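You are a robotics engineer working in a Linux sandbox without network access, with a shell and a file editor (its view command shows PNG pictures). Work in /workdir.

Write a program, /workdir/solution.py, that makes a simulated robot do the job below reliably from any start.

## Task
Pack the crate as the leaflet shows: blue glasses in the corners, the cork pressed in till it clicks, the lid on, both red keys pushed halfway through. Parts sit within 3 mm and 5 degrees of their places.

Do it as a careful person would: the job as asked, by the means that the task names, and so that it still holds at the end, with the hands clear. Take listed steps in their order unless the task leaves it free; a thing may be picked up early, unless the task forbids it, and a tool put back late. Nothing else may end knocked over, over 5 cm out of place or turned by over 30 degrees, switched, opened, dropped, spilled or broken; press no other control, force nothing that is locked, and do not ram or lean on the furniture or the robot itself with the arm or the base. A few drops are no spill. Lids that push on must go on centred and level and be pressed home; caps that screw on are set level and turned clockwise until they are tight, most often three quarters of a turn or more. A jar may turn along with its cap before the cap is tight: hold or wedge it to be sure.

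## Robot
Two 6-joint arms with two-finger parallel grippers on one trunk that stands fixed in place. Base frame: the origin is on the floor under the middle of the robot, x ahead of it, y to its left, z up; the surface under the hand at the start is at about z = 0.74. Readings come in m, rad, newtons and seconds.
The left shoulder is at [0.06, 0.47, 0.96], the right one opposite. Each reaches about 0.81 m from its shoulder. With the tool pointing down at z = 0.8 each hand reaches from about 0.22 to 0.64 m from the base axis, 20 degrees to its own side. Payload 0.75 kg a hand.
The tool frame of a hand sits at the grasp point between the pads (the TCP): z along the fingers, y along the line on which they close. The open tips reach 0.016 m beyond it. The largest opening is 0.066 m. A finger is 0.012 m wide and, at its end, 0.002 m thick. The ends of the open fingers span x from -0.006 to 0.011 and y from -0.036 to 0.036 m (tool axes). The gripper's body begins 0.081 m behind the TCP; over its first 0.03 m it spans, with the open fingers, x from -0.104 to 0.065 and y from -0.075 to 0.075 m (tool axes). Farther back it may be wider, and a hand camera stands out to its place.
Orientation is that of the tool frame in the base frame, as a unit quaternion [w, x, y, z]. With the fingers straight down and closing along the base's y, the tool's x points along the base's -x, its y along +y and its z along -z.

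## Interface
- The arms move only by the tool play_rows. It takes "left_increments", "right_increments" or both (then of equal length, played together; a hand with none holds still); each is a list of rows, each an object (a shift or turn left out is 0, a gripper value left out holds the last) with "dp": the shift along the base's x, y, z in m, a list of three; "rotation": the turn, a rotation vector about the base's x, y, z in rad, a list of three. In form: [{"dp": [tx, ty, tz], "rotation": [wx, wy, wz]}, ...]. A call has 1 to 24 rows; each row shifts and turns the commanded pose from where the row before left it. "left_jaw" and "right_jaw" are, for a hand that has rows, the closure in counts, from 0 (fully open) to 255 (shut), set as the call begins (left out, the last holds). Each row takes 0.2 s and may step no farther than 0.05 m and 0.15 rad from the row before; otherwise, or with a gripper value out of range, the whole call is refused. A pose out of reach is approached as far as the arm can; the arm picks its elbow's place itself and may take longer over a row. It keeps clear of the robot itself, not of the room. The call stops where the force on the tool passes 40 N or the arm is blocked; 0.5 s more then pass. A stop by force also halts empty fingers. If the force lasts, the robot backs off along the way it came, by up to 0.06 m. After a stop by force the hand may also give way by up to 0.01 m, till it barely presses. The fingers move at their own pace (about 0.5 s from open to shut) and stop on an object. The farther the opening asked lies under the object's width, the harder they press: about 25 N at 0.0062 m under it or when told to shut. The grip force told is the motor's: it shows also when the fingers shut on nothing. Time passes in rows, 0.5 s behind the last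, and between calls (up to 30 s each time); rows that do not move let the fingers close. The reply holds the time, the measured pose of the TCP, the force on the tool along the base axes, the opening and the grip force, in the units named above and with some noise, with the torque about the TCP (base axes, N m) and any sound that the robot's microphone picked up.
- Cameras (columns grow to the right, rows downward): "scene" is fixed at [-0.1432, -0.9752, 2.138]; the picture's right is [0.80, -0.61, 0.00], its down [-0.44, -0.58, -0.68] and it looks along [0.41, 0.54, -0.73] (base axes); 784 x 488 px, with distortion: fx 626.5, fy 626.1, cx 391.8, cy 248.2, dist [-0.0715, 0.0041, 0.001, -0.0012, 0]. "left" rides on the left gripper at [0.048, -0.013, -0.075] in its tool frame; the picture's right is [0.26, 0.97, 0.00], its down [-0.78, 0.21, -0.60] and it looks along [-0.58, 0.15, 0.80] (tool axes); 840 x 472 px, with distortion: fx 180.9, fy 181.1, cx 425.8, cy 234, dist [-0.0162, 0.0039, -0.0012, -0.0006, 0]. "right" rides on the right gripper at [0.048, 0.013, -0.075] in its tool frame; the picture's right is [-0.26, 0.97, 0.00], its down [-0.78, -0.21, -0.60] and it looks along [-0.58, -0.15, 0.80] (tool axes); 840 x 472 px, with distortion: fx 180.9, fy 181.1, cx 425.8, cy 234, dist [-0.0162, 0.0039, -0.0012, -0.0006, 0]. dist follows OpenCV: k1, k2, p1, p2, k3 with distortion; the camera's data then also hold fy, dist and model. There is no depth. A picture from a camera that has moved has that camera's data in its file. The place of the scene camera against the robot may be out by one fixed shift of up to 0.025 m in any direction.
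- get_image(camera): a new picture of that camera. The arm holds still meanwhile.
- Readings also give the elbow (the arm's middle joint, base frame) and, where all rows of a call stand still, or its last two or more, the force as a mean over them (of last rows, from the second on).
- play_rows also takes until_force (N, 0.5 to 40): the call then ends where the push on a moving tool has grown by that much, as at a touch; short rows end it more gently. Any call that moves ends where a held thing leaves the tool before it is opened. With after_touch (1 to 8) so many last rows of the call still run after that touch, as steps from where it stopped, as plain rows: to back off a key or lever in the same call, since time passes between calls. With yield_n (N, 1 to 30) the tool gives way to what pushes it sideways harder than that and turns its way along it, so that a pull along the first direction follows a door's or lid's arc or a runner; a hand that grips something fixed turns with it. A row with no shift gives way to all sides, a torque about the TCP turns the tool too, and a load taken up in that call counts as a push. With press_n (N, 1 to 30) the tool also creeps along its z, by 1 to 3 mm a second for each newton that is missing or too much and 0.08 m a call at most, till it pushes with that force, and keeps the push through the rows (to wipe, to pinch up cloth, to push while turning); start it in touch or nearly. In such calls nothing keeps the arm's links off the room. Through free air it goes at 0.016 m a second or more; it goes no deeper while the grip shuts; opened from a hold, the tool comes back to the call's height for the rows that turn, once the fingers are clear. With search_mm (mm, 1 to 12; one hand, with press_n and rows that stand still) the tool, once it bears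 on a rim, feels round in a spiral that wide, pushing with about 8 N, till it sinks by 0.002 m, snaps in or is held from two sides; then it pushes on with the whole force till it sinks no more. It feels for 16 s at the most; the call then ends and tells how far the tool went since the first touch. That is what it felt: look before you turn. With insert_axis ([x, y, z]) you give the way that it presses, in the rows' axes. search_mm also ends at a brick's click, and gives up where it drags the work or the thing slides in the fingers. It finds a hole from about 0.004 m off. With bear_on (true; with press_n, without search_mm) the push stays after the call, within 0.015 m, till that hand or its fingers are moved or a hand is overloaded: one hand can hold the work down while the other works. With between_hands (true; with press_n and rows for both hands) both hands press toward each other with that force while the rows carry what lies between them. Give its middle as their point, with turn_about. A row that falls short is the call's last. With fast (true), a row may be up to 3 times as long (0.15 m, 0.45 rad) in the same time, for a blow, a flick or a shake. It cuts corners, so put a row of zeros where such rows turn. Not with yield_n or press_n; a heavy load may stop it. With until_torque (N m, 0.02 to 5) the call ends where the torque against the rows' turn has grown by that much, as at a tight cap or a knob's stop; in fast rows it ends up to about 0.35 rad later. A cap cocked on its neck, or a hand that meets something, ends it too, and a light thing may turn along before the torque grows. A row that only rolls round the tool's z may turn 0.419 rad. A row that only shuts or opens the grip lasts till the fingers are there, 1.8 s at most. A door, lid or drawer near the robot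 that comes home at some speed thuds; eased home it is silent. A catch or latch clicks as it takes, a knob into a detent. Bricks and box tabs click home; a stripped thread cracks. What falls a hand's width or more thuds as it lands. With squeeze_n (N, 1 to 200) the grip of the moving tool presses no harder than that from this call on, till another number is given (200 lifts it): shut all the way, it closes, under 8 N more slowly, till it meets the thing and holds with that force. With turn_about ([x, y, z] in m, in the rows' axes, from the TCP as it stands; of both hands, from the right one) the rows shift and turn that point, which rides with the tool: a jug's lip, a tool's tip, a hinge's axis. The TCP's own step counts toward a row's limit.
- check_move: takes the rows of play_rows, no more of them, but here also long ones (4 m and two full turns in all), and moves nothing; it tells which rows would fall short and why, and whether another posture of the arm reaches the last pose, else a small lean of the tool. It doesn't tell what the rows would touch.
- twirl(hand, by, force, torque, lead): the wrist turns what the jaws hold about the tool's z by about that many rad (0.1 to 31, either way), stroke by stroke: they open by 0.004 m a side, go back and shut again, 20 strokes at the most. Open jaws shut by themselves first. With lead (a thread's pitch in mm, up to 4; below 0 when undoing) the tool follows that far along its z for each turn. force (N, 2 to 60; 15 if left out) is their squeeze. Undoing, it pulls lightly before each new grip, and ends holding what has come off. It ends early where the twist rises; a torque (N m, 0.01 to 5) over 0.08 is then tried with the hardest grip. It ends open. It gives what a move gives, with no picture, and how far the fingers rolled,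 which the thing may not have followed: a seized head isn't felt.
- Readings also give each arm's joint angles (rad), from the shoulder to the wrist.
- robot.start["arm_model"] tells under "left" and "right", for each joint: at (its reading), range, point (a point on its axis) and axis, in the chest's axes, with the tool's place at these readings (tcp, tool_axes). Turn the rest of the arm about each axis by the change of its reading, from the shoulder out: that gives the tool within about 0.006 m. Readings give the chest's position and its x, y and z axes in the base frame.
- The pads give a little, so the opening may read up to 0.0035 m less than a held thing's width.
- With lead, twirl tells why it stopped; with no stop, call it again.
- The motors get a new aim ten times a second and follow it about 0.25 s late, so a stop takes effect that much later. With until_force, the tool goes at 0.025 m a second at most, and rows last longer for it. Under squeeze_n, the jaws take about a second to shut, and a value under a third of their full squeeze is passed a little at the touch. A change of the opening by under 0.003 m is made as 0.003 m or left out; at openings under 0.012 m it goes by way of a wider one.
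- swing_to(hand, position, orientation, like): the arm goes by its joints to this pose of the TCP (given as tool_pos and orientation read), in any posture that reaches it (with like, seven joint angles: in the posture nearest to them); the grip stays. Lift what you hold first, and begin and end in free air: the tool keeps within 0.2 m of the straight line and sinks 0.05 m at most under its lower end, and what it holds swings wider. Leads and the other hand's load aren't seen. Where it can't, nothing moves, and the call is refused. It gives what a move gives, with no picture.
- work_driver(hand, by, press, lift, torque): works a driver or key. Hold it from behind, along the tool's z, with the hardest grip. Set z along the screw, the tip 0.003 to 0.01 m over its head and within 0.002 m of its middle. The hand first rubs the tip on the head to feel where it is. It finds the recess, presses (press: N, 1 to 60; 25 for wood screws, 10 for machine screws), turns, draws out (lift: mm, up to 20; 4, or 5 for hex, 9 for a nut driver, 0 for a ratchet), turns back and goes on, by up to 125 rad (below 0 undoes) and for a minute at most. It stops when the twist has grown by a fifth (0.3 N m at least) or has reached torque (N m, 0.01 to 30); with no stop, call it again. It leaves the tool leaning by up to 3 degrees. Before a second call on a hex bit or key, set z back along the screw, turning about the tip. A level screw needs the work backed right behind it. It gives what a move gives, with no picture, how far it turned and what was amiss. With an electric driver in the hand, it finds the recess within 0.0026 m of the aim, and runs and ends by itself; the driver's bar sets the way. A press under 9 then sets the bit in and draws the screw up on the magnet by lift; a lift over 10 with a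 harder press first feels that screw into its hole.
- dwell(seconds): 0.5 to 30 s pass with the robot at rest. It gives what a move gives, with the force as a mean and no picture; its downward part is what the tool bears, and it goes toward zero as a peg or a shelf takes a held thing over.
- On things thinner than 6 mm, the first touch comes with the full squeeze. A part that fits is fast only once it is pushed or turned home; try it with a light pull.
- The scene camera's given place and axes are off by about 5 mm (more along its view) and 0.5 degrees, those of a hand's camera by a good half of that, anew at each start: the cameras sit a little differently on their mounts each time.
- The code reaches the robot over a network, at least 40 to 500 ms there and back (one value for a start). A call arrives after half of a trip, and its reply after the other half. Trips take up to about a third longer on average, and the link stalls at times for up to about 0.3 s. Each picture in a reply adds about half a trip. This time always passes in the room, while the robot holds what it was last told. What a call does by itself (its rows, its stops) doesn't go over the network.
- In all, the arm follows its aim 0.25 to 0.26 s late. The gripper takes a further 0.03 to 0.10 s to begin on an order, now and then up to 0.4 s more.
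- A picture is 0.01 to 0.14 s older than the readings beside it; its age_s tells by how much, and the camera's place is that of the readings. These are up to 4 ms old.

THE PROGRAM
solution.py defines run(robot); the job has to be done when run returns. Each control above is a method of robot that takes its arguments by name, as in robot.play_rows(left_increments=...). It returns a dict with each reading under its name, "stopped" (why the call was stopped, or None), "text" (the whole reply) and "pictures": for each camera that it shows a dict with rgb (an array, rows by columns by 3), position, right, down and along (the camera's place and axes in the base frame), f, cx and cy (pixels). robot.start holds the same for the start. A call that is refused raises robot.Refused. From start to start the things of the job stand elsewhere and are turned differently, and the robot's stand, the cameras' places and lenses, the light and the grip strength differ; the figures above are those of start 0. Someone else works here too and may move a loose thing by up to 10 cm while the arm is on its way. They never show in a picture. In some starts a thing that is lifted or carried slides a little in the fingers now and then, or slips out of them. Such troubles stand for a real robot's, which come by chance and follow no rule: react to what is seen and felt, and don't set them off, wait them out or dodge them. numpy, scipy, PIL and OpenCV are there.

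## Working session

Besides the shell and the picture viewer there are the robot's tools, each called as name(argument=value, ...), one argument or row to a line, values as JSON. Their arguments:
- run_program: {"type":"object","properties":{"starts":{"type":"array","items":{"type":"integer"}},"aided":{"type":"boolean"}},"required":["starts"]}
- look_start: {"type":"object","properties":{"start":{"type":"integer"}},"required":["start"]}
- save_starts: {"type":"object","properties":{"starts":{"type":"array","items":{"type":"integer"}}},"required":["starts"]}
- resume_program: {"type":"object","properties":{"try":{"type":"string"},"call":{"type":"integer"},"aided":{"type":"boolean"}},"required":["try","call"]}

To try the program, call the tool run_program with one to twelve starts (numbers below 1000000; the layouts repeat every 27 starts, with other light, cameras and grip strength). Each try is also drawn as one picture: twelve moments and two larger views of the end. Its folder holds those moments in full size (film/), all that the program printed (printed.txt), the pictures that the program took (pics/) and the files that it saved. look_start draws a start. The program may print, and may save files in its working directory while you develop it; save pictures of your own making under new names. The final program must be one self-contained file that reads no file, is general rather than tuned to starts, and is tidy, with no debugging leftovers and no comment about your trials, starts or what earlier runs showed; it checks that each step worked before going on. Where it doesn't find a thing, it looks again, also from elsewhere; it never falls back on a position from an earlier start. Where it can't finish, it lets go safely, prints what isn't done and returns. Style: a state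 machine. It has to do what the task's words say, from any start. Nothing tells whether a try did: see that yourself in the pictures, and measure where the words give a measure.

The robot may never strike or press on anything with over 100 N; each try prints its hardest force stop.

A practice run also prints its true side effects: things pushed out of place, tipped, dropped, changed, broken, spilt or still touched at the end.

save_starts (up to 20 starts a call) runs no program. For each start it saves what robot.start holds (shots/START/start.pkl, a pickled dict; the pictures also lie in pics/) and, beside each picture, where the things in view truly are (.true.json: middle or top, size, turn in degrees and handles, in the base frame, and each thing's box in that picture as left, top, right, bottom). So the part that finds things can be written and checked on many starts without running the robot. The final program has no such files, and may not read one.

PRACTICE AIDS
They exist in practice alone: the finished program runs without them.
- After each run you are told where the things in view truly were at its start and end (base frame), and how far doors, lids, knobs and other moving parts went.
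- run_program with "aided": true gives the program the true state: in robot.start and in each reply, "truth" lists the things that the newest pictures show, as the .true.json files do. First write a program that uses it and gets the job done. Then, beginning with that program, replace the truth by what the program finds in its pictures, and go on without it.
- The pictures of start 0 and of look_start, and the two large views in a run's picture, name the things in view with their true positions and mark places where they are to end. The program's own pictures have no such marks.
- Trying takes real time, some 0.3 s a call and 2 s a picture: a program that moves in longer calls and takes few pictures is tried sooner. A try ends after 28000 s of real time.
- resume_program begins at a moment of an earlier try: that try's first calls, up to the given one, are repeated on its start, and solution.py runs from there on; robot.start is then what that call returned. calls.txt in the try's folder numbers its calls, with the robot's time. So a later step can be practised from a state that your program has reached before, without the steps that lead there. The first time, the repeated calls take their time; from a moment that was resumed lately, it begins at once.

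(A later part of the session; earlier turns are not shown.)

```bash
cd /workdir; cat src/h_plan.py
```

```text
# ---------------------------------------------------------------- grasps and plans

CRUISE = TABLE + 0.13
Grasp = namedtuple("Grasp", "pose held width opening cost")
Place = namedtuple("Place", "kind pose entry")
Plan = namedtuple("Plan", "cost arm thing grasp goal place")


def grasps_at(points, headings, leans, width, opening, cost=0.0, twist=0.0, base=np.eye(4)):
    """Tool poses in a thing's axes, and its pose in the tool's once the fingers have shut and turned it by `twist`.

    Lengths are in millimetres and angles in degrees.
    """
    def tool(point, heading, lean):
        axes = pointing(heading * DEG, lean * DEG)
        return base @ frame(np.array(point) * MM - axes @ PAD, axes)

    return [Grasp(tool(point, heading + twist, lean), inverse(tool(point, heading, lean)), width * MM, opening * MM, cost + ((lean - 5) / 25) ** 2)
            for point, heading, lean in product(points, headings, leans)]


def grasps_of(thing, rough=False):
    """The ways to hold a thing; rough ones only serve to move it somewhere handier."""
    kind, all_round = thing.kind, range(0, 360, 15)
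    if kind is Kinds.key:
        upright = thing.pose[2, 2] > 0.7
        if not rough:
            return grasps_at([(0, -17, 0), (0, 17, 0)], (90, -90), range(-20, 50, 10), 12, 30) if upright else []
        base = np.eye(4) if upright else frame(rotation=about_y(-np.pi / 2))
        grasps = grasps_at([(0, 0, 0)], (0, 180), range(-40, 55, 5), 54, 66, 0.5, base=base)
        for twist in range(-45, 46, 15):
            grasps += grasps_at([(0, 0, 0)], (90, -90), range(0, 55, 5), 12 if upright else 16, 32 + abs(twist) / 3, (twist / 25) ** 2, twist, base)
        return grasps
    if kind is Kinds.crate:
        return grasps_at([(-85.5, 0, 39), (85.5, 0, 39)], (90, -90), range(0, 45, 10), 9, 28)
    if kind is Kinds.rack:
        return grasps_at([(x, 0, 17) for x in RACK_SLOTS], (90, -90), range(0, 35, 10), 16, 28)
    if kind is Kinds.lid:
        return [grasp for twist, along in product(range(-36, 37, 12), (-10, 0, 10))
                for grasp in grasps_at([(along, 0, 23)], (0, 180), range(0, 54, 4), 18, 40 + abs(twist) / 2, (twist / 15) ** 2 + abs(along) / 4, twist)]
    if kind in (Kinds.flask, Kinds.corked):
        return grasps_at([(0, 0, 52.5)], all_round, range(0, 25, 10), 24.8, 44)
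    if kind is Kinds.cork:
        return grasps_at([(0, 0, 15)], all_round, range(0, 45 if rough else 25, 10), 24.8, 42)
    if kind.shape is GLASS:
        return grasps_at([(0, 0, 58)], all_round, range(0, 45, 10), 41, 56)
    return grasps_at([(0, 0, 30)], (90, -90), range(-20, 45, 10), 3, 20)


def places_in_crate():
    """What goes where, in the leaflet's order. `entry` leads from a place to where the part comes free."""
    def place(kind, x, y, z, entry, yaw=0.0):
        return Place(kind, flat(x * MM, y * MM, z * MM, yaw), np.array(entry) * MM)

    over_walls = (0, 0, WALL_TOP - FLOOR)
    return [*(place(Kinds.slots_up, a * PITCH / 2, 0, FLOOR, over_walls) for a in (1, -1)),
            *(place(Kinds.slots_down, 0, a * PITCH / 2, FLOOR, over_walls, np.pi / 2) for a in (-1, 1)),
            place(Kinds.flask, 0, 0, FLOOR, over_walls),
            place(Kinds.cork, 0, 0, FLOOR + CORK_SEAT, (0, 0, 8)),
            *(place(Kinds.blue, a * PITCH, b * PITCH, FLOOR, over_walls) for b, a in product((1, -1), repeat=2)),
            *(place(Kinds.orange, a * PITCH, b * PITCH, FLOOR, over_walls) for a, b in ((0, 1), (1, 0), (0, -1), (-1, 0))),
            place(Kinds.lid, 0, 0, POST_SHOULDER, (0, 0, POST_TOP - POST_SHOULDER)),
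            *(place(Kinds.key, 0, a * TENON, LID_TOP + 8, (0, -a * 35, 0)) for a in (-1, 1))]


def alike(kind, pose):
    """The poses in which a thing fills the same place."""
    return [pose @ flat(0, 0, 0, yaw) for yaw in np.arange(0, 2 * np.pi - 1e-6, kind.period or 15 * DEG)]


def gap(shape, pose, other, other_pose, most):
    """The distance between two shapes, up to `most`."""
    between = inverse(pose) @ other_pose
    if size(apply(between, other.middle) - shape.middle) < shape.radius + other.radius + most:
        for solid, points in ((shape, apply(between, other.wire)), (other, apply(inverse(between), shape.wire))):
            points = points[((points > solid.low - most) & (points < solid.high + most)).all(1)]
            if len(points):
                most = min(most, solid.distance(points).min())
    return most


def clearance(tool, opening, things, most=8 * MM):
    """The room round a hand. Its body must keep farther off than its fingers."""
    for shape, spare in ((fingers(round(opening / MM)), 0), (HAND_BODY, 6 * MM)):
        most = min(most, apply(tool, shape.vertices)[:, 2].min() - TABLE - 2 * spare + 2 * MM)
        for thing in things:
            if most > 0:
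                most = gap(shape, tool, thing.shape, thing.pose, most + spare) - spare
    return most


def upward(tool):
    """The way up that keeps a thing midway between the fingers."""
    return unit(EZ - tool[2, 1] * tool[:3, 1])


def release_opening(grasp):
    return min(max(grasp.width + 7 * MM, 14 * MM), FULL_OPENING)


class Planner:
    """Picks the arm and the grasp by which a thing gets to one of several poses with the most ease and room."""

    def __init__(self, arms, world):
        self.arms, self.world = arms, world
        self.shunned = []  # arms and tool poses with which a grasp has failed

    def station(self, arm, tool, opening, offsets, things):
        """The cost of being at a pose and at some offsets from it."""
        poses = [shifted(tool, offset) for offset in ((0, 0, 0), *offsets)]
        strain = max(arm.strain(pose) for pose in poses)
        room = min(clearance(pose, opening, things) for pose in poses) if np.isfinite(strain) else 0
        return strain + (8 * MM / room - 1) if room > 1.2 * MM else np.inf

    def pick(self, arm, thing, grasp):
        """The cost of getting the fingers round a thing."""
        tool = thing.pose @ grasp.pose
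        if gap(HAND_BODY, tool, thing.shape, thing.pose, 4 * MM) < 4 * MM:
            return np.inf
        others, turned = self.world.apart_from(thing), tool @ grasp.held
        jostles = size(difference(turned, thing.pose)[3:]) > DEG and any(
            gap(thing.shape, turned, other.shape, other.pose, 2 * MM) < 2 * MM for other in others if other is not thing.parent)
        return self.station(arm, tool, grasp.opening, [0.03 * upward(tool)], others) + 4 * jostles

    def plan(self, thing, goals, place=None, rough=False):
        """The best plan, or None. `goals` are pairs of a pose and its own cost."""
        held, options = thing.parent in self.arms, []
        if held:
            options.append((0, 0, thing.parent, thing.grasp._replace(held=thing.local)))
        for arm, grasp in product(self.arms, () if held else grasps_of(thing, rough)):
            tool = thing.pose @ grasp.pose
            cost = grasp.cost + sum(2 for other, pose in self.shunned if other is arm and size(difference(pose, tool)[3:]) < 25 * DEG)
            if not self.world.load(arm):
                options.append((cost + arm.strain(tool), cost, arm, grasp))
        others = [other for other in self.world.apart_from(thing) if other.parent is not thing]
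        entry = self.world.one(Kinds.crate).pose[:3, :3] @ place.entry if place else np.zeros(3)
        way_in = [entry + 0.025 * EZ, entry] + [entry / 3, entry * 2 / 3] * bool(size(entry) > 2 * entry[2])
        best, known = Plan(np.inf, *[None] * 5), {}
        for bound, cost, arm, grasp in sorted(options, key=lambda option: option[0]):
            if bound >= best.cost:
                break
            cost += 0 if held else self.pick(arm, thing, grasp)
            back = inverse(grasp.held)
            for goal, extra in goals:
                if cost + extra < best.cost:
                    end = goal @ back
                    key = (arm, grasp.width, (end.round(3) + 0.0).tobytes())
                    if key not in known:
                        known[key] = self.station(arm, end, release_opening(grasp), way_in, others)
                    if cost + extra + known[key] < best.cost:
                        best = Plan(cost + extra + known[key], arm, thing, grasp, goal, place)
        return best if best.arm else None


# ---------------------------------------------------------------- getting about


class Pilot:
    """Moves the hands over the things on the table, and takes pictures."""

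    def __init__(self, arms, world):
        self.arms, self.world = arms, world

    def other(self, arm):
        return self.arms[self.arms[0] is arm]

    def parts(self, arm, pose):
        """The hand and its load as shapes, with the tool at a pose."""
        load = self.world.load(arm)
        return [(fingers(round(arm.opening / MM)), pose), (HAND_BODY, pose)] + ([(load.shape, pose @ load.local)] if load else [])

    def lowest(self, arm, pose):
        """The lowest point of the hand and its load, which may hang a little askew."""
        load = self.world.load(arm)
        heights = [apply(at, shape.vertices)[:, 2].min() for shape, at in self.parts(arm, pose)]
        return min(*heights, heights[-1] - 0.1 * load.shape.radius if load else np.inf)

    def room(self, arm, pose, most):
        """The distance from a hand and its load to the other hand and the leaflet."""
        other = self.other(arm)
        around = self.parts(other, other.pose) + [(thing.shape, thing.pose) for thing in self.world.all(Kinds.leaflet)]
        return min(gap(*part, *obstacle, most) for part in self.parts(arm, pose) for obstacle in around)

    def raised(self, arm, pose, reach=0.596):
        """A pose lifted clear of everything on the table, and drawn in where that takes it out of reach."""
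        pose = shifted(pose, max(CRUISE - self.lowest(arm, pose), 0) * EZ)
        outward = unit((apply(pose, -WRIST * EZ) - arm.shoulder) * (1, 1, 0))
        return shifted(pose, -1.1 * max(arm.stretch(pose) - reach, 0) * outward)

    def rise(self, arm):
        pose = self.raised(arm, arm.pose)
        if pose[2, 3] > arm.pose[2, 3] + 8 * MM:
            arm.line(pose, 0.02)

    def route(self, arm, goal):
        """The readings on a way over to above the goal, and the room that it leaves."""
        start, goal, routes = arm.pose, self.raised(arm, goal), []
        for via in ([], [start], [goal], [start, goal]):
            stops = [arm.solve(pose, 0.605) for pose in [self.raised(arm, pose, 0.48) for pose in via] + [goal]]
            if any(joints is None for joints in stops):
                continue
            path = [joints for a, b in zip([arm.joints] + stops, stops) for joints in arm.sweep(a, b)]
            lifted = [arm.solve(self.raised(arm, arm.pose_at(joints), 0.6), 0.605) for joints in path]
            path = [old if new is None or size(new - old) > 0.5 else new for old, new in zip(path, lifted)]
            routes.append((min(self.room(arm, arm.pose_at(joints), 25 * MM) for joints in path), path))
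            if routes[-1][0] >= min(self.room(arm, start, 25 * MM), self.room(arm, goal, 25 * MM)) - 1 * MM:
                break
        return max(routes, key=lambda route: route[0], default=(0, None))

    def travel(self, arm, goal):
        """Goes up, and over to above the goal."""
        self.rise(arm)
        room, path = self.route(arm, goal)
        if room <= 0:
            raise Trouble(f"there is no free way for the {arm.hand} hand")
        arm.follow(path)

    def home(self, arm):
        """The pose in which a hand waits; a load stays level."""
        lean = np.arccos(-arm.pose[2, 2]) if self.world.load(arm) else 10 * DEG
        return frame((0.39 + 0.1 * np.sin(lean - 10 * DEG), 0.45 * arm.side, 0.98), pointing(0, lean))

    def park(self, arm):
        if size(difference(self.home(arm), arm.pose)[:3]) > 0.03:
            self.travel(arm, self.home(arm))

    def viewpoint(self, arm, target, distance, turned=0.0, roll=0.0, aside=0.0):
        """A pose from which the camera sees a point, as steeply and from as near that distance as may be."""
        best = None
        for lean, factor, extra in product(np.arange(10, 55, 5) * DEG, (1, 1.13, 1.27, 1.42, 1.6), (0, -0.3, 0.3)):
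            axes = pointing(arm.heading(target) + turned + extra, lean, roll)
            pose = frame(target - axes @ (arm.mount[:3, 3] + factor * distance * unit(np.array([-0.1, np.tan(aside), 1]))), axes)
            cost = lean / (15 * DEG) + 6 * (factor - 1) + 2 * abs(extra) + 0.5 * arm.strain(pose)
            if cost < (best[0] if best else np.inf) and self.lowest(arm, pose) > CRUISE and self.room(arm, pose, 0.03) >= 0.03:
                best = cost, pose

    def post(self, arm, thing, tools):
        """Takes an idle hand to where it best sees what the other one holds at the first of some poses."""
        worker, view = self.other(arm), copy(arm.view)
        busy = [part for tool in tools for part in self.parts(worker, tool)]
        pose = tools[0] @ thing.local
        target = apply(pose, thing.shape.middle)
        hiding = busy[:2] + [(other.shape, other.pose) for other in self.world.things if size(other.middle - target) < 0.15 and other is not thing]
        view.screens = [(fingers(round(arm.opening / MM)), inverse(arm.mount))]
        own = unit(target - apply(tools[0], worker.mount[:3, 3]))

        def worth(tool):
            strain, back = arm.strain(tool), inverse(tool @ arm.mount)
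            if strain > 3 or (abs(view.project(apply(back, target)) - view.centre + (0, 100)) > (330, 110)).any():
                return 0
            count = Trace(view, thing.shape, back @ pose, [(shape, back @ at) for shape, at in hiding], 4.0).count
            return count * (1.1 - (own @ unit(target - inverse(back)[:3, 3])) ** 2) / (1 + 0.1 * strain)

        options = [(1.4 * worth(arm.pose), arm.pose)]
        for bearing, distance, aside, lean in product(np.arange(-150, 151, 20) * DEG, (0.17, 0.21, 0.25, 0.29), (-1, 0, 1), (15 * DEG, 40 * DEG)):
            bearing += arm.heading(target)
            axes = pointing(bearing + aside * 50 * DEG, lean)
            tool = self.raised(arm, frame(target - distance * about_z(bearing)[:, 0] - axes @ arm.mount[:3, 3], axes))
            options.append((worth(tool), tool))
        for value, tool in sorted(options, key=lambda option: -option[0]):
            if value > 0 and min(gap(*part, *obstacle, 0.035) for part in self.parts(arm, tool) for obstacle in busy) >= 0.035:
                if tool is options[0][1]:
                    return True
                room, path = self.route(arm, tool)
                if room >= 20 * MM:
                    arm.follow(path)
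                    return True
        return False

    def look(self, arm):
        view, other = arm.look(), self.other(arm)
        view.screens += [(shape, inverse(view.pose) @ pose) for shape, pose in self.parts(other, other.pose)[:2]]
        return view

    def look_at(self, arm, target, distance, *angles):
        """A list of one view of a point, or of none if no pose gives one."""
        self.park(self.other(arm))
        pose = self.viewpoint(arm, np.array(target), distance, *angles)
        if pose is None:
            return []
        self.travel(arm, pose)
        return [self.look(arm)]
```

```bash
cd /workdir; cat src/i_scout.py
```

```text
# ---------------------------------------------------------------- finding things

OUTLOOKS = ((0.6, 0.38), (0.33, 0.34), (0.33, 0.06), (0.55, 0.05))


def note(*words):
    print(*words)


def levelled(pose):
    return flat(*pose[:2, 3], TABLE, yaw_of(pose))


def nearest_alike(kind, pose, like):
    """Of the poses that fill a place, the one turned most nearly like another."""
    angle = yaw_of(inverse(pose) @ like)
    return pose @ flat(0, 0, 0, angle - wrap(angle, kind.period) if kind.period else angle)


class Scout:
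    """Calibrates the arms, finds the things and keeps their poses up to date."""

    def __init__(self, pilot):
        self.pilot, self.arms, self.world = pilot, pilot.arms, pilot.world
        self.calibration = None

    def look_over(self, arm, turned=0.0):
        """Views of an arm's half of the table."""
        return [view for x, y in OUTLOOKS for view in self.pilot.look_at(arm, (x, y * arm.side, TABLE), 0.28, turned * arm.side)]

    def look_round(self, arm, point):
        """Views of the table round a point."""
        if size((point - arm.shoulder)[:2]) > 0.72:
            return []
        target = np.array([*point[:2], TABLE]) + 0.05 * about_z(arm.heading(point))[:, 0]
        return [view for turned in (-30 * DEG, 30 * DEG) for view in self.pilot.look_at(arm, target, 0.28, turned)]

    # -- calibration

    def survey(self, turned):
        """Measures both arms' errors against the crate, and enters the crate, the rack and the leaflet. Gives the views."""
        self.world.things, self.calibration, views = [], Calibration(self.arms), []
        for arm in self.arms:
            own = self.look_over(arm, turned)
            measure_mount(arm, own)
            own = [arm.place_view(view, view.joints, view.opening) for view in own]
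            matches = self.world.candidates(Kinds.crate, Chart(own), own, 3, (), rough=True)
            note("crate", arm.hand, np.array([m.support * 100 for m in matches]))
            if not matches or matches[0].support < 0.6:
                raise Trouble("the crate is not in sight")
            pose, view = matches[0].pose, matches[0].view
            if not self.calibration.landmarks:
                self.calibration.landmarks.append(nearest_alike(Kinds.crate, levelled(pose), np.eye(4)))
            self.sight(view, nearest_alike(Kinds.crate, pose, self.calibration.landmarks[0]), 0.3)
            tour = self.tour(arm, ((35, -30, 0), (35, 60, 20), (-35, 30, 0), (-35, -70, -20)))
            if len(tour) < 2:
                raise Trouble("the crate has been moved")
            views += own + tour
        if not (self.tour(self.arms[0], ((0, 0, 0),)) or self.tour(self.arms[0], ((20, 30, 0),))):
            raise Trouble("the crate has been moved")
        views = [view.arm.place_view(view, view.joints, view.opening) for view in views]
        self.world.add(Kinds.crate, self.calibration.landmarks[0])
        rack = self.world.add(Kinds.rack, flat(0, 0))
        for kind, x in zip([Kinds.slots_up] * 2 + [Kinds.slots_down] * 2, RACK_SLOTS):
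            self.world.add(kind, frame((x * MM, 0, BOARD * MM)), rack)
        if not self.refind(rack, views):
            raise Trouble("the rack is not in sight")
        self.find_leaflet(views)
        return views

    def sight(self, view, pose, doubt):
        """Adds a view of the crate near a pose to the calibration, if it shows there."""
        seen, root, fit = self.calibration.locate(view, CRATE, pose, doubt * np.r_[[5 * MM] * 3, [1.5 * DEG] * 3])
        note("sight", round(fit.support, 2), fit.x[:3] / MM, fit.x[3:] / DEG)
        if fit.support > 0.64:
            self.calibration.add(view, seen, root)
        return fit.support > 0.64

    def tour(self, arm, angles):
        """Sights the crate from several sides; gives the views that showed it."""
        views = []
        for angle in angles:
            pose = self.calibration.landmarks[-1]
            views += [view for view in self.pilot.look_at(arm, pose[:3, 3] + 0.04 * EZ, 0.22, *np.array(angle) * DEG) if self.sight(view, pose, 1.0)]
        return views

    def recalibrate(self, crate):
        """Refines the arms' errors with the empty crate at a new place."""
        self.calibration.landmarks.append(crate.pose)
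        for arm in self.arms:
            self.tour(arm, ((0, 0, 0), (30, 50, 0)))
        crate.put(self.calibration.landmarks[-1])

    # -- searching

    def find_leaflet(self, views):
        spread = np.array([25 * MM, 35 * MM, 1 * MM, 0.2 * DEG, 1 * DEG, 4 * DEG])
        x, y = self.world.one(Kinds.crate).pose[:2, 3]
        matches = [self.world.match(Kinds.leaflet, flat(x + 0.2, y + aside), views, spread, self.world.things, 6) for aside in (-0.1, 0, 0.07, 0.14, 0.21)]
        match = max(matches, key=merit)
        note("leaflet", round(match.support, 2), match.pose[:3, 3] / MM)
        if match.support > 0.5:
            self.world.add(Kinds.leaflet, match.pose)

    def find_tray(self):
        """Enters the tray, if the glasses stand in two rows of four."""
        points = np.array([thing.middle[:2] for thing in self.world.all(Kinds.blue, Kinds.orange)], np.float32)
        if len(points) > 5:
            middle, sides, angle = cv2.minAreaRect(points)
            if size(np.sort(sides) - (0.066, 0.198)) < 0.02:
                self.world.add(Kinds.tray, flat(*middle, yaw=(angle + 90 * (sides[0] > sides[1])) * DEG))

    def refind(self, thing, views):
        """Searches the views for the crate or the rack, with what sits in it."""
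        group, kind = self.world.whole(thing)
        others = [other for other in self.world.apart_from(thing) if other.parent is not thing]
        level = 16 if thing.kind is Kinds.rack else LID_TOP if group[-1].kind is Kinds.lid else WALL_TOP
        matches = self.world.candidates(kind, Chart(views, TABLE + level * MM), views, 3, others)
        note("refind", kind.name, np.array([m.support * 100 for m in matches[:5]]), matches and matches[0].pose[:3, 3] / MM)
        if matches and matches[0].support > 0.56:
            thing.put(nearest_alike(kind, levelled(matches[0].pose), thing.pose))
            return True
        return False

    def find(self, kind, count, chart, views):
        """Enters up to so many new things of a kind that show in the views."""
        for match in self.world.candidates(kind, chart, views, count + 3, self.world.things):
            middle = apply(match.pose, kind.shape.middle)
            known = [thing for thing in self.world.things if thing.kind not in (Kinds.rack, Kinds.tray)]
            if (count and match.support > 0.48 and match.tint > 0.55
                    and all(thing.shape.distance(apply(inverse(thing.pose), [middle]))[0] > 3 * MM for thing in known)):
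                self.world.add(kind, match.pose).put(match.pose, self.world.under(middle))
                count -= 1
                note("found", kind.name, round(match.support, 2), round(match.tint, 2), middle / MM, round(tilt_of(match.pose) / DEG))

    def take_stock(self, views):
        """Checks the things near the views; forgets those that have gone, and finds the crate and the rack anew."""
        loose = [thing for thing in self.world.things if not (thing.place or thing.parent in self.arms or thing.parent and thing.kind.tight)]
        near = [thing for thing in loose if thing.kind.tint and any(size(thing.middle - view.pose[:3, 3]) < 0.36 for view in views)]
        gone = [thing for thing in near if not self.track(thing, views, 1.5)]
        self.world.things = [thing for thing in self.world.things if thing not in gone or thing.kind in (Kinds.crate, Kinds.rack)]
        for thing in self.world.all(Kinds.crate, Kinds.rack):
            if thing in gone:
                self.refind(thing, views)

    def find_missing(self, places, views):
        """Looks for a thing for each place that has none yet."""
        chart = Chart(views)
        for kind in sorted({place.kind for place in places}, key=lambda kind: (-kind.shape.radius, kind.name)):
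            count = sum(place.kind is kind for place in places) - sum(not thing.place for thing in self.world.all(kind))
            if count > 0 and kind.tint:
                self.find(kind, count, chart, views)

    # -- measuring

    def track(self, thing, views, doubt=1.0):
        """Brings a thing's pose up to date; tells whether it is still there."""
        thing = thing.parent if thing.parent and thing.kind.tight else thing
        group, kind = self.world.whole(thing)
        spread = doubt * np.array([3.5 * MM, 3.5 * MM, 1.5 * MM, kind.wobble / 2, kind.wobble / 2, 2 * DEG if kind.period else 0.1 * DEG])
        poses = [thing.pose]
        if kind is Kinds.key or thing.kind is Kinds.key:
            poses = [thing.pose @ frame(rotation=about_y(k * np.pi / 2)) for k in range(4)]
            poses = [max(poses, key=lambda pose: pose[2] @ rest[2]) for rest in kind.rests[:1 if thing.parent and thing.parent.kind is Kinds.crate else 2]]
        matches = [self.world.match(kind, pose, views, spread, self.world.apart_from(*group)) for pose in poses]
        match = max(matches, key=merit)
        step = difference(match.pose, thing.pose)
        note("  track", kind.name, *[round(m.support, 2) for m in matches], "tint", round(match.tint, 2), match.count, step[:3] / MM, step[3:] / DEG)
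        if match.support < (0.56 if kind.shape.radius > 0.1 else 0.42) or match.tint < (0.2 if group[1:] else 0.45):
            return False
        thing.put(match.pose, thing.parent)
        return True

    def compare(self, thing, views, pivot, spread):
        """Fits a thing and the crate at once. Gives the crate's pose as the first view has it, or None if the thing does not show."""
        crate = self.world.one(Kinds.crate)
        group, whole = self.world.whole(crate, thing)
        loose = [other for other in self.world.apart_from(thing, *group) if other.parent is crate]
        centre, pose = frame(crate.middle), thing.pose
        shift = np.array([2 * MM, 2 * MM, 1.5 * MM, 0.4 * DEG, 0.4 * DEG, 0.7 * DEG])
        hiding, about = [in_view(view, loose) for view in views], inverse(centre) @ crate.pose

        def poses(x):
            return pivot @ nudge(x[:6]) @ inverse(pivot) @ pose, centre @ nudge(x[6:12]) @ about

        def scene(x):
            mine, its = poses(x)
            parts = []
            for k, view in enumerate(views):
                back = inverse(centre @ nudge(x[12:] * k) @ inverse(centre) @ view.pose)
                a, b = (thing.shape, back @ mine), (whole.shape, back @ its)
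                parts += [(view, *a, [b] + hiding[k]), (view, *b, [a] + hiding[k])]
            return parts

        start = np.zeros(18)
        first = scene(start)
        mine = [(view, shape, seen @ inverse(pose) @ pivot, inverse(pivot) @ pose, others) for view, shape, seen, others in first[::2]]
        its = [(view, shape, seen @ inverse(about), about, others) for view, shape, seen, others in first[1::2]]
        starts = [np.r_[a, b, np.zeros(6)] for a, b in zip(hunt(mine, spread, thing.kind.tint, 300)[[0, 6]], hunt(its, shift, None, 200)[[0, 4]])]
        spreads = np.r_[1.5 * spread, 1.5 * shift, shift]
        fit = max((Fit(scene, spreads, x).refine((3, 2)) for x in starts + [start]), key=lambda fit: sum(fit.supports)).refine((2,))
        counts = np.array([trace.count for trace in fit.traces]).reshape(-1, 2) + 1e-6
        supports = (np.reshape(fit.supports, (-1, 2)) * counts).sum(0) / counts.sum(0)
        note("  compare", *["%d/%d" % (100 * s, t.count) for s, t in zip(fit.supports, fit.traces)], *(fit.x.reshape(3, 6) / np.repeat([MM, DEG], 3)))
        if supports[1] < 0.52:
            raise Trouble("the crate is not where it was")
        if supports[0] < 0.5:
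            return None
        found, seen = poses(fit.x)
        crate.put(levelled(seen))
        thing.put(found if thing.parent in self.arms else crate.pose @ inverse(seen) @ found, thing.parent)
        return seen
```

```bash
cd /workdir; cat src/j_job.py
```

```text
# ---------------------------------------------------------------- the job

WORK_SPOT = flat(0.31, 0.0)  # both hands reach all of the crate here
PATIENCE = 6  # troubles in a row before giving up
U = np.repeat([MM, DEG], 3)


class Job:
    """The state machine. Each state is a method that returns the next one."""

    def __init__(self, robot):
        self.robot, self.arms = robot, [Arm(robot, hand) for hand in HANDS]
        self.world = World()
        self.pilot, self.planner = Pilot(self.arms, self.world), Planner(self.arms, self.world)
        self.scout = Scout(self.pilot)
        self.todo, self.undone, self.way = places_in_crate(), [], []
        self.plan = self.crate = self.tool = self.retreat = None
        self.troubles = self.redone = 0
        self.watched = self.inspected = False

    def run(self, state=None):
        state = state or self.wake
        for _ in range(800):
            try:
                state = state()
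            except (Trouble, self.robot.Refused) as trouble:
                note("trouble:", trouble)
                self.troubles += 1
                state = self.recover if self.crate else self.survey
                if self.troubles >= PATIENCE:
                    state = self.give_up if self.troubles < PATIENCE + 3 else None
            if state is None:
                break
        for place in self.undone + self.todo:
            note(f"not done: the {place.kind.name} is not in its place")

    # -- states: finding things

    def wake(self):
        for arm in self.arms:
            arm.swing(arm.solve(self.pilot.home(arm)))
        return self.survey

    def survey(self):
        views = self.scout.survey(self.troubles * (-1) ** self.troubles * 12 * DEG)
        self.scout.find_missing(self.todo, views)
        self.scout.find_tray()
        self.crate, self.troubles = self.world.one(Kinds.crate), 0
        return self.choose

    def recover(self):
        """Frees the hands of what is not safely held, and lifts them."""
        for arm in self.arms:
            load, working = self.world.load(arm), self.plan and arm is self.plan.arm
            if load and load.kind in (Kinds.crate, Kinds.rack):
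                load.put(levelled(load.pose))
            elif load and not arm.grips(load.grasp.width):
                self.world.things.remove(load)
            if working and not self.world.load(arm):
                arm.jaws(max(arm.opening, release_opening(self.plan.grasp)))
            elif working and self.retreat is not None:
                arm.line(self.retreat, 0.006, free=False)
            self.pilot.rise(arm)
        self.retreat = None
        return self.search

    def search(self):
        """Looks again with the free hands: first where the trouble was, then over the whole table."""
        views = []
        for arm in self.arms:
            if not self.world.load(arm):
                arm.jaws(FULL_OPENING)
                if self.plan and self.troubles % 3 == 1:
                    views += self.scout.look_round(arm, self.plan.thing.middle)
                else:
                    views += self.scout.look_over(arm, (self.troubles - 2) * (-1) ** self.troubles * 12 * DEG)
        if views:
            self.scout.take_stock(views)
            self.scout.find_missing(self.todo, views)
        return self.choose

    # -- states: deciding

    def choose(self):
        if not self.todo:
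            return self.finish
        if self.todo[0].kind is Kinds.lid and not self.inspected:
            return self.inspect
        self.plan = None
        self.plan = self.plan_room() or self.plan_packing()
        if self.plan.thing.parent in self.arms:
            return self.carry if self.plan.place else self.put_down
        return self.approach

    def in_the_way(self, way, pose, shape):
        """Whether a thing at a pose would meet the crate on its way over some stops, or lie too near it at the last."""
        stops = [self.crate.pose, *way]
        poses = [stepped(a, difference(b, a) * share) for a, b in zip(stops, way) for share in (0.2, 0.4, 0.6, 0.8, 1)]
        near = [gap(CRATE, crate, shape, pose, 0.03) for crate in stops[:1] + poses]
        return near[-1] < 0.025 or min(near) < min(0.012, near[0] - 3 * MM)

    def plan_room(self):
        """The next step in bringing the crate to the work spot, if it is not there and can be drawn there."""
        self.way, here = [], self.crate.pose
        plan = size(difference(WORK_SPOT, here)[:2]) > 0.025 and self.planner.plan(self.crate, [(WORK_SPOT, 0)])
        if not plan:
            return None
        others = [thing for thing in self.world.apart_from(self.crate) if thing.parent not in (self.crate, *self.arms)]
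        ways = [[WORK_SPOT]] + [[flat(x, here[1, 3] * share), WORK_SPOT] for x, share in ((0.37, 1), (0.32, 1), (0.32, 0.5), (here[0, 3], 0))]
        blocked = [([thing for thing in others if self.in_the_way(way, thing.pose, thing.shape)], way) for way in ways]
        things, self.way = min(blocked, key=lambda entry: sum(thing.shape.radius for thing in entry[0]))
        shifts = (self.plan_shift(thing) for thing in things if thing.shape.radius < 0.05)
        return next(filter(None, shifts), plan)

    def plan_place(self, thing, place):
        return self.planner.plan(thing, [(pose, 0) for pose in alike(place.kind, self.crate.pose @ place.pose)], place)

    def handiness(self, thing, pose, place):
        """The cost of filling a place with a thing from a pose."""
        local, parent = thing.local, thing.parent
        thing.put(pose)
        plan = self.plan_place(thing, place)
        thing.local, thing.parent = local, parent
        return plan.cost if plan else 20

    def plan_shift(self, thing, place=None):
        """A plan to put a thing at a free spot, handy for a place: upright if that can be done, else as it lies."""
        upright, spots = thing.kind.rests[0], []
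        for x, y in product((0.27, 0.33, 0.39), (0.2, 0.26, 0.32, -0.2, -0.26, -0.32)):
            room = min(other.shape.distance(apply(inverse(other.pose), [(x, y, TABLE + 3 * MM)]))[0] for other in self.world.apart_from(thing))
            if room > thing.shape.radius + 0.02 and not self.in_the_way(self.way, flat(x, y) @ upright, thing.shape):
                for yaw in np.arange(0, thing.kind.period + 1e-6 * (not thing.kind.period), 30 * DEG):
                    cost = 0.05 / room + 2 * size(thing.middle[:2] - (x, y))
                    cost += self.handiness(thing, flat(x, y, yaw=yaw) @ upright, place) if place else 0
                    spots += [(spot, cost) for spot in alike(thing.kind, flat(x, y, yaw=yaw))]
        choices = [[upright]]
        if thing.kind is Kinds.key and abs(thing.pose[2, 2]) < 0.7:
            choices = [[upright, upright @ frame(rotation=about_y(np.pi))], thing.kind.rests[1:]]
        for rests in choices:
            goals = sorted(((spot @ rest, cost) for spot, cost in spots for rest in rests), key=lambda goal: goal[1])
            plan = self.planner.plan(thing, goals, rough=True)
            if plan:
                return plan
        return None

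    def plan_draw(self, rack):
        """A plan to draw the rack a little nearer, the way that leaves it most room."""
        arm = min(self.arms, key=lambda arm: size(rack.middle - arm.shoulder))
        others = [other for other in self.world.apart_from(rack) if other.parent is not rack]
        goals = []
        for aside in np.arange(-40, 41, 20) * DEG:
            goal = shifted(rack.pose, -0.022 / np.cos(aside) * about_z(arm.heading(rack.middle) + aside)[:, 0])
            room = min(gap(RACK, goal, other.shape, other.pose, 0.01) for other in others)
            goals.append((goal, aside**2 + 100 * (0.01 - room)))
        return self.planner.plan(rack, goals)

    def plan_packing(self):
        """A plan that fills the next place, or brings a thing for it within reach."""
        place = self.todo[0]
        seat = self.crate.pose @ place.pose
        things = [thing for thing in self.world.all(place.kind) if not thing.place]
        things.sort(key=lambda thing: size(thing.middle - seat[:3, 3]) * (thing.parent not in self.arms))
        loads = [thing for thing in self.world.things if thing.parent in self.arms]
        if not things:
            raise Trouble(f"no {place.kind.name} is in sight")
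        for thing in [load for load in loads if load in things] if loads else things:
            plan = self.plan_place(thing, place)
            if plan:
                return plan
        thing = (loads or things)[0]
        racked = thing.kind.tight and thing.parent in self.world.all(Kinds.rack)
        plan = self.plan_draw(thing.parent) if racked else self.plan_shift(thing, place if thing in things else None)
        if not plan:
            raise Trouble(f"the {thing.kind.name} is out of reach")
        return plan

    # -- states: taking and moving

    def approach(self):
        """Comes down over the thing, and looks at it twice on the way."""
        arm, thing, grasp = self.plan.arm, self.plan.thing, self.plan.grasp
        tool, views = thing.pose @ grasp.pose, []
        note("take", thing.kind.name, arm.hand, round(self.plan.cost, 1), thing.middle / MM, "lean", round(np.arccos(-tool[2, 2]) / DEG), "stretch", round(arm.stretch(tool), 3), "to", self.plan.goal[:3, 3] / MM)
        self.pilot.park(self.pilot.other(arm))
        self.pilot.travel(arm, tool)
        arm.jaws(grasp.opening)
        for doubt in (1.0, 0.6):
            if views:
                arm.line(shifted(tool, 0.03 * upward(tool)))
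            views.append(self.pilot.look(arm))
            if not self.scout.track(thing, views, doubt):
                raise Trouble(f"the {thing.kind.name} is not where it was")
            tool = thing.pose @ grasp.pose
            if np.isinf(self.planner.pick(arm, thing, grasp)):
                return self.choose
        return self.grip

    def grip(self):
        arm, thing, grasp = self.plan.arm, self.plan.thing, self.plan.grasp
        tool, packed = thing.pose @ grasp.pose, thing.parent is self.crate
        arm.line(shifted(tool, 6 * MM * upward(tool)), 0.008)
        arm.creep(tool, PAD, 1.5 * MM)
        miss = difference(inverse(arm.pose) @ tool @ frame(PAD), frame(PAD))
        arm.jaws(0)
        note("  shut", miss / U, "opening", round(arm.opening / MM, 1))
        if not arm.grips(grasp.width):
            self.planner.shunned.append((arm, tool))
            arm.jaws(grasp.opening)
            raise Trouble(f"the fingers missed the {thing.kind.name}")
        thing.local = frame(PAD) @ nudge(miss * (1, 0, 1, 0, 1, 0)) @ frame(-PAD) @ grasp.held
        thing.parent, thing.grasp, arm.heard = arm, grasp, ""
        if thing.kind in (Kinds.crate, Kinds.rack):
            return self.drag
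        if packed and self.plan.place:
            arm.line(shifted(arm.pose, self.entry), 0.006, free=False)
        arm.line(shifted(arm.pose, 0.025 * EZ), 0.008)
        return self.carry if self.plan.place else self.put_down

    def let_go(self):
        arm = self.plan.arm
        arm.jaws(release_opening(self.plan.grasp))
        self.retreat = None
        arm.line(shifted(arm.pose, 0.03 * upward(arm.pose)), 0.008)

    def drag(self):
        """Slides the crate or the rack over the table."""
        arm, thing = self.plan.arm, self.plan.thing
        for stop in self.way if thing is self.crate else [self.plan.goal]:
            arm.line(shifted(stop @ inverse(thing.local), 1 * MM * EZ), 0.008, free=False)
        thing.put(levelled(thing.pose))
        self.let_go()
        if not self.scout.track(thing, self.pilot.look_at(arm, thing.middle, 0.24), 4):
            raise Trouble(f"the {thing.kind.name} is not where it was put")
        thing.put(levelled(thing.pose))
        if thing is self.crate and len(self.scout.calibration.landmarks) < 2:
            self.scout.recalibrate(thing)
        return self.choose

    def put_down(self):
        arm, thing, goal = self.plan.arm, self.plan.thing, self.plan.goal
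        tool = goal @ inverse(thing.local)
        self.pilot.park(self.pilot.other(arm))
        self.pilot.travel(arm, tool)
        arm.line(shifted(tool, 0.01 * EZ))
        arm.creep(tool, thing.local[:3, 3], 4 * MM)
        note("  down", difference(goal, thing.pose) / U, arm.opening / MM, arm.force)
        thing.put(goal)
        self.let_go()
        if not self.scout.track(thing, [self.pilot.look(arm)], 1.5):
            raise Trouble(f"the {thing.kind.name} is not where it was put")
        return self.choose

    # -- states: packing

    @property
    def entry(self):
        return self.crate.pose[:3, :3] @ self.plan.place.entry

    def seat(self, crate):
        """Where the part in hand is to end, with the crate at a pose."""
        pose, kind = self.plan.place.pose, self.plan.place.kind
        if kind is Kinds.cork:
            pose = flat(*self.world.one(Kinds.flask).local[:2, 3], pose[2, 3])
        return nearest_alike(kind, crate @ pose, self.plan.goal)

    def both_views(self):
        return [self.pilot.look(arm) for arm in [self.plan.arm] + [self.pilot.other(self.plan.arm)] * self.watched]

    def measure_hold(self, doubt):
        """Looks how the part sits in the fingers, and works out the tool's pose at which it will be seated."""
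        arm, thing = self.plan.arm, self.plan.thing
        if not arm.grips(thing.grasp.width):
            raise Trouble(f"the {thing.kind.name} has slipped from the fingers")
        spread, views = np.array([2.5 * MM, 0.5 * MM, 2.5 * MM, 1 * DEG, 3 * DEG, 1 * DEG]), self.both_views()
        for factor in (doubt, 2.5):
            crate = self.scout.compare(thing, views, arm.pose @ frame(PAD), factor * spread)
            if crate is not None:
                self.tool = self.seat(crate) @ inverse(thing.local)
                return
        raise Trouble(f"the {thing.kind.name} does not show in the fingers")

    def to_go(self):
        """How far the part in hand still is from its seat, along its way in."""
        return difference(self.plan.thing.pose, self.tool @ self.plan.thing.local)[:3] @ unit(self.entry)

    def carry(self):
        """Brings the part over its place, and the other hand's camera to where it can watch."""
        arm, thing, watcher = self.plan.arm, self.plan.thing, self.pilot.other(self.plan.arm)
        tool = self.seat(self.crate.pose) @ inverse(thing.local)
        hover = shifted(tool, self.entry + 9 * MM * EZ)
        self.pilot.park(watcher)
        self.pilot.travel(arm, shifted(hover, 0.012 * EZ))
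        self.watched = thing.shape is not GLASS and self.pilot.post(watcher, thing, [hover, tool, arm.pose])
        note("  watcher", self.watched, watcher.pose[:3, 3] / MM, watcher.pose[:3, 2])
        self.measure_hold(1.0)
        return self.lower if thing.shape is GLASS else self.enter

    def enter(self):
        """Lines the part up at the brink of its place and starts it in; tries anew if it catches."""
        arm, thing, entry = self.plan.arm, self.plan.thing, self.entry
        upright, depth = entry[2] > size(entry) / 2, min(9 * MM, 0.7 * size(entry)) + 4 * MM * (thing.kind is Kinds.key)
        for _ in range(4):
            arm.line(shifted(self.tool, entry + 9 * MM * EZ), 0.012)
            self.measure_hold(0.5)
            brink = shifted(self.tool, entry + 2.5 * MM * EZ * upright)
            arm.creep(brink, thing.local[:3, 3], lever=0.01 + thing.shape.radius * bool(thing.kind.period))
            note("  brink", difference(thing.pose, brink @ thing.local) / U, arm.force)
            self.retreat, before = shifted(arm.pose, 4 * MM * unit(entry)), thing.local
            arm.line(shifted(arm.pose, (size(entry) - depth - self.to_go()) * unit(entry)), 0.003, free=False)
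            if thing.kind.period:
                self.measure_hold(0.7)
            note("  probe", difference(thing.pose, shifted(self.tool, entry - depth * unit(entry)) @ thing.local) / U, arm.force)
            if self.to_go() < size(entry) - depth + 4 * MM and size(difference(thing.local, before)[3:]) < (1.5 if upright else 6) * DEG:
                return self.press if thing.kind is Kinds.cork else self.push if thing.kind.period else self.lower
            arm.line(self.retreat, 0.006, free=False)
        raise Trouble(f"the {thing.kind.name} does not go in")

    def push(self):
        """Slides a guided part home."""
        arm, thing = self.plan.arm, self.plan.thing
        arm.line(shifted(self.tool, -1 * MM * EZ), 0.005, free=False)
        for _ in range(4 * (thing.kind is Kinds.key)):
            self.measure_hold(0.7)
            note("  pushed", difference(thing.pose, self.tool @ thing.local) / U, arm.force)
            if abs(self.to_go()) < 1.3 * MM:
                break
            arm.line(shifted(arm.pose, -self.to_go() * unit(self.entry)), 0.003, free=False)
        return self.release

    def lower(self):
        """Stands a loose part in the middle of its cell."""
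        arm, thing = self.plan.arm, self.plan.thing
        if thing.shape is GLASS:
            arm.line(shifted(self.tool, self.entry + 0.035 * EZ))
        arm.line(shifted(self.tool, 9 * MM * EZ), 0.008)
        self.measure_hold(0.6)
        arm.creep(shifted(self.tool, -0.3 * MM * EZ), thing.local[:3, 3], 0.7 * MM, 0)
        return self.release

    def press(self):
        """Presses the cork, harder each time, till it is heard to snap in; it is then one with the flask."""
        arm, cork, flask = self.plan.arm, self.plan.thing, self.world.one(Kinds.flask)
        for force in (9, 14, 20, 27, 0):
            if any(sound in arm.heard for sound in ("snap", "click")):
                break
            if not force:
                raise Trouble("the cork does not click")
            arm.press(force, cork.local[:3, 3])
            note("  pressed", force, difference(cork.pose, self.tool @ cork.local) / U, arm.force, arm.heard)
        self.world.things = self.world.apart_from(cork, flask)
        self.todo[0] = flask.place._replace(kind=Kinds.corked)
        corked = self.world.add(Kinds.corked, cork.local @ frame((0, 0, -CORK_SEAT * MM)), arm)
        self.plan = self.plan._replace(thing=corked, place=self.todo[0])
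        return self.release

    def release(self):
        thing, seat = self.plan.thing, self.seat(self.crate.pose)
        note("  seated", difference(thing.pose, self.tool @ thing.local) / U, self.plan.arm.force, round(self.plan.arm.opening / MM, 1))
        thing.put(seat if thing.kind.tight else frame((*thing.pose[:2, 3], seat[2, 3]), seat[:3, :3]), self.crate)
        thing.place = self.todo.pop(0)
        self.let_go()
        return self.check

    def verify(self, thing, views):
        """Measures a packed thing; its place is opened again if it is not there, or not true enough."""
        place, spread = thing.place, np.array([1.5 * MM] * 2 + [0.8 * MM] + [1 * DEG] * 3)
        shows = any(self.scout.compare(thing, views, frame(thing.middle), factor * spread) is not None for factor in (1, 3))
        seat = nearest_alike(thing.kind, place.pose, thing.local)
        miss = difference(thing.local @ frame(thing.shape.middle), seat @ frame(thing.shape.middle))
        note("  check", thing.kind.name, shows, miss / U)
        if shows and size(miss[:3]) < min(2.1 + 0.3 * self.redone, 2.9) * MM and size(miss[3:]) < 4 * DEG:
            thing.local = seat if thing.kind.tight else thing.local
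            return True
        thing.place = None
        self.todo.insert(0, place)
        if not shows:
            raise Trouble(f"the {thing.kind.name} does not show in its place")
        return False

    def check(self):
        if self.verify(self.plan.thing, self.both_views()):
            self.troubles = self.redone = 0
            self.planner.shunned = []
            return self.choose
        self.redone += 1
        return self.choose if self.redone < PATIENCE else self.give_up

    def inspect(self):
        """Looks over the flask and the glasses once more before the lid hides them."""
        views = [view for arm in self.arms[::-1] for view in self.pilot.look_at(arm, self.crate.middle, 0.2)]
        results = [self.verify(thing, views) for thing in self.world.all(Kinds.corked, Kinds.blue, Kinds.orange) if thing.place]
        self.inspected = all(results) or self.inspected is None or None
        return self.choose

    # -- states: ending

    def give_up(self):
        """Puts down what is in the hands."""
        self.undone, self.todo = self.undone + self.todo, []
        self.recover()
        for load in filter(None, map(self.world.load, self.arms)):
            self.plan = self.plan_shift(load)
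            if self.plan:
                return self.put_down
        return self.finish

    def finish(self):
        for arm in self.arms:
            self.pilot.park(arm)
        return None


def run(robot):
    Job(robot).run()
```

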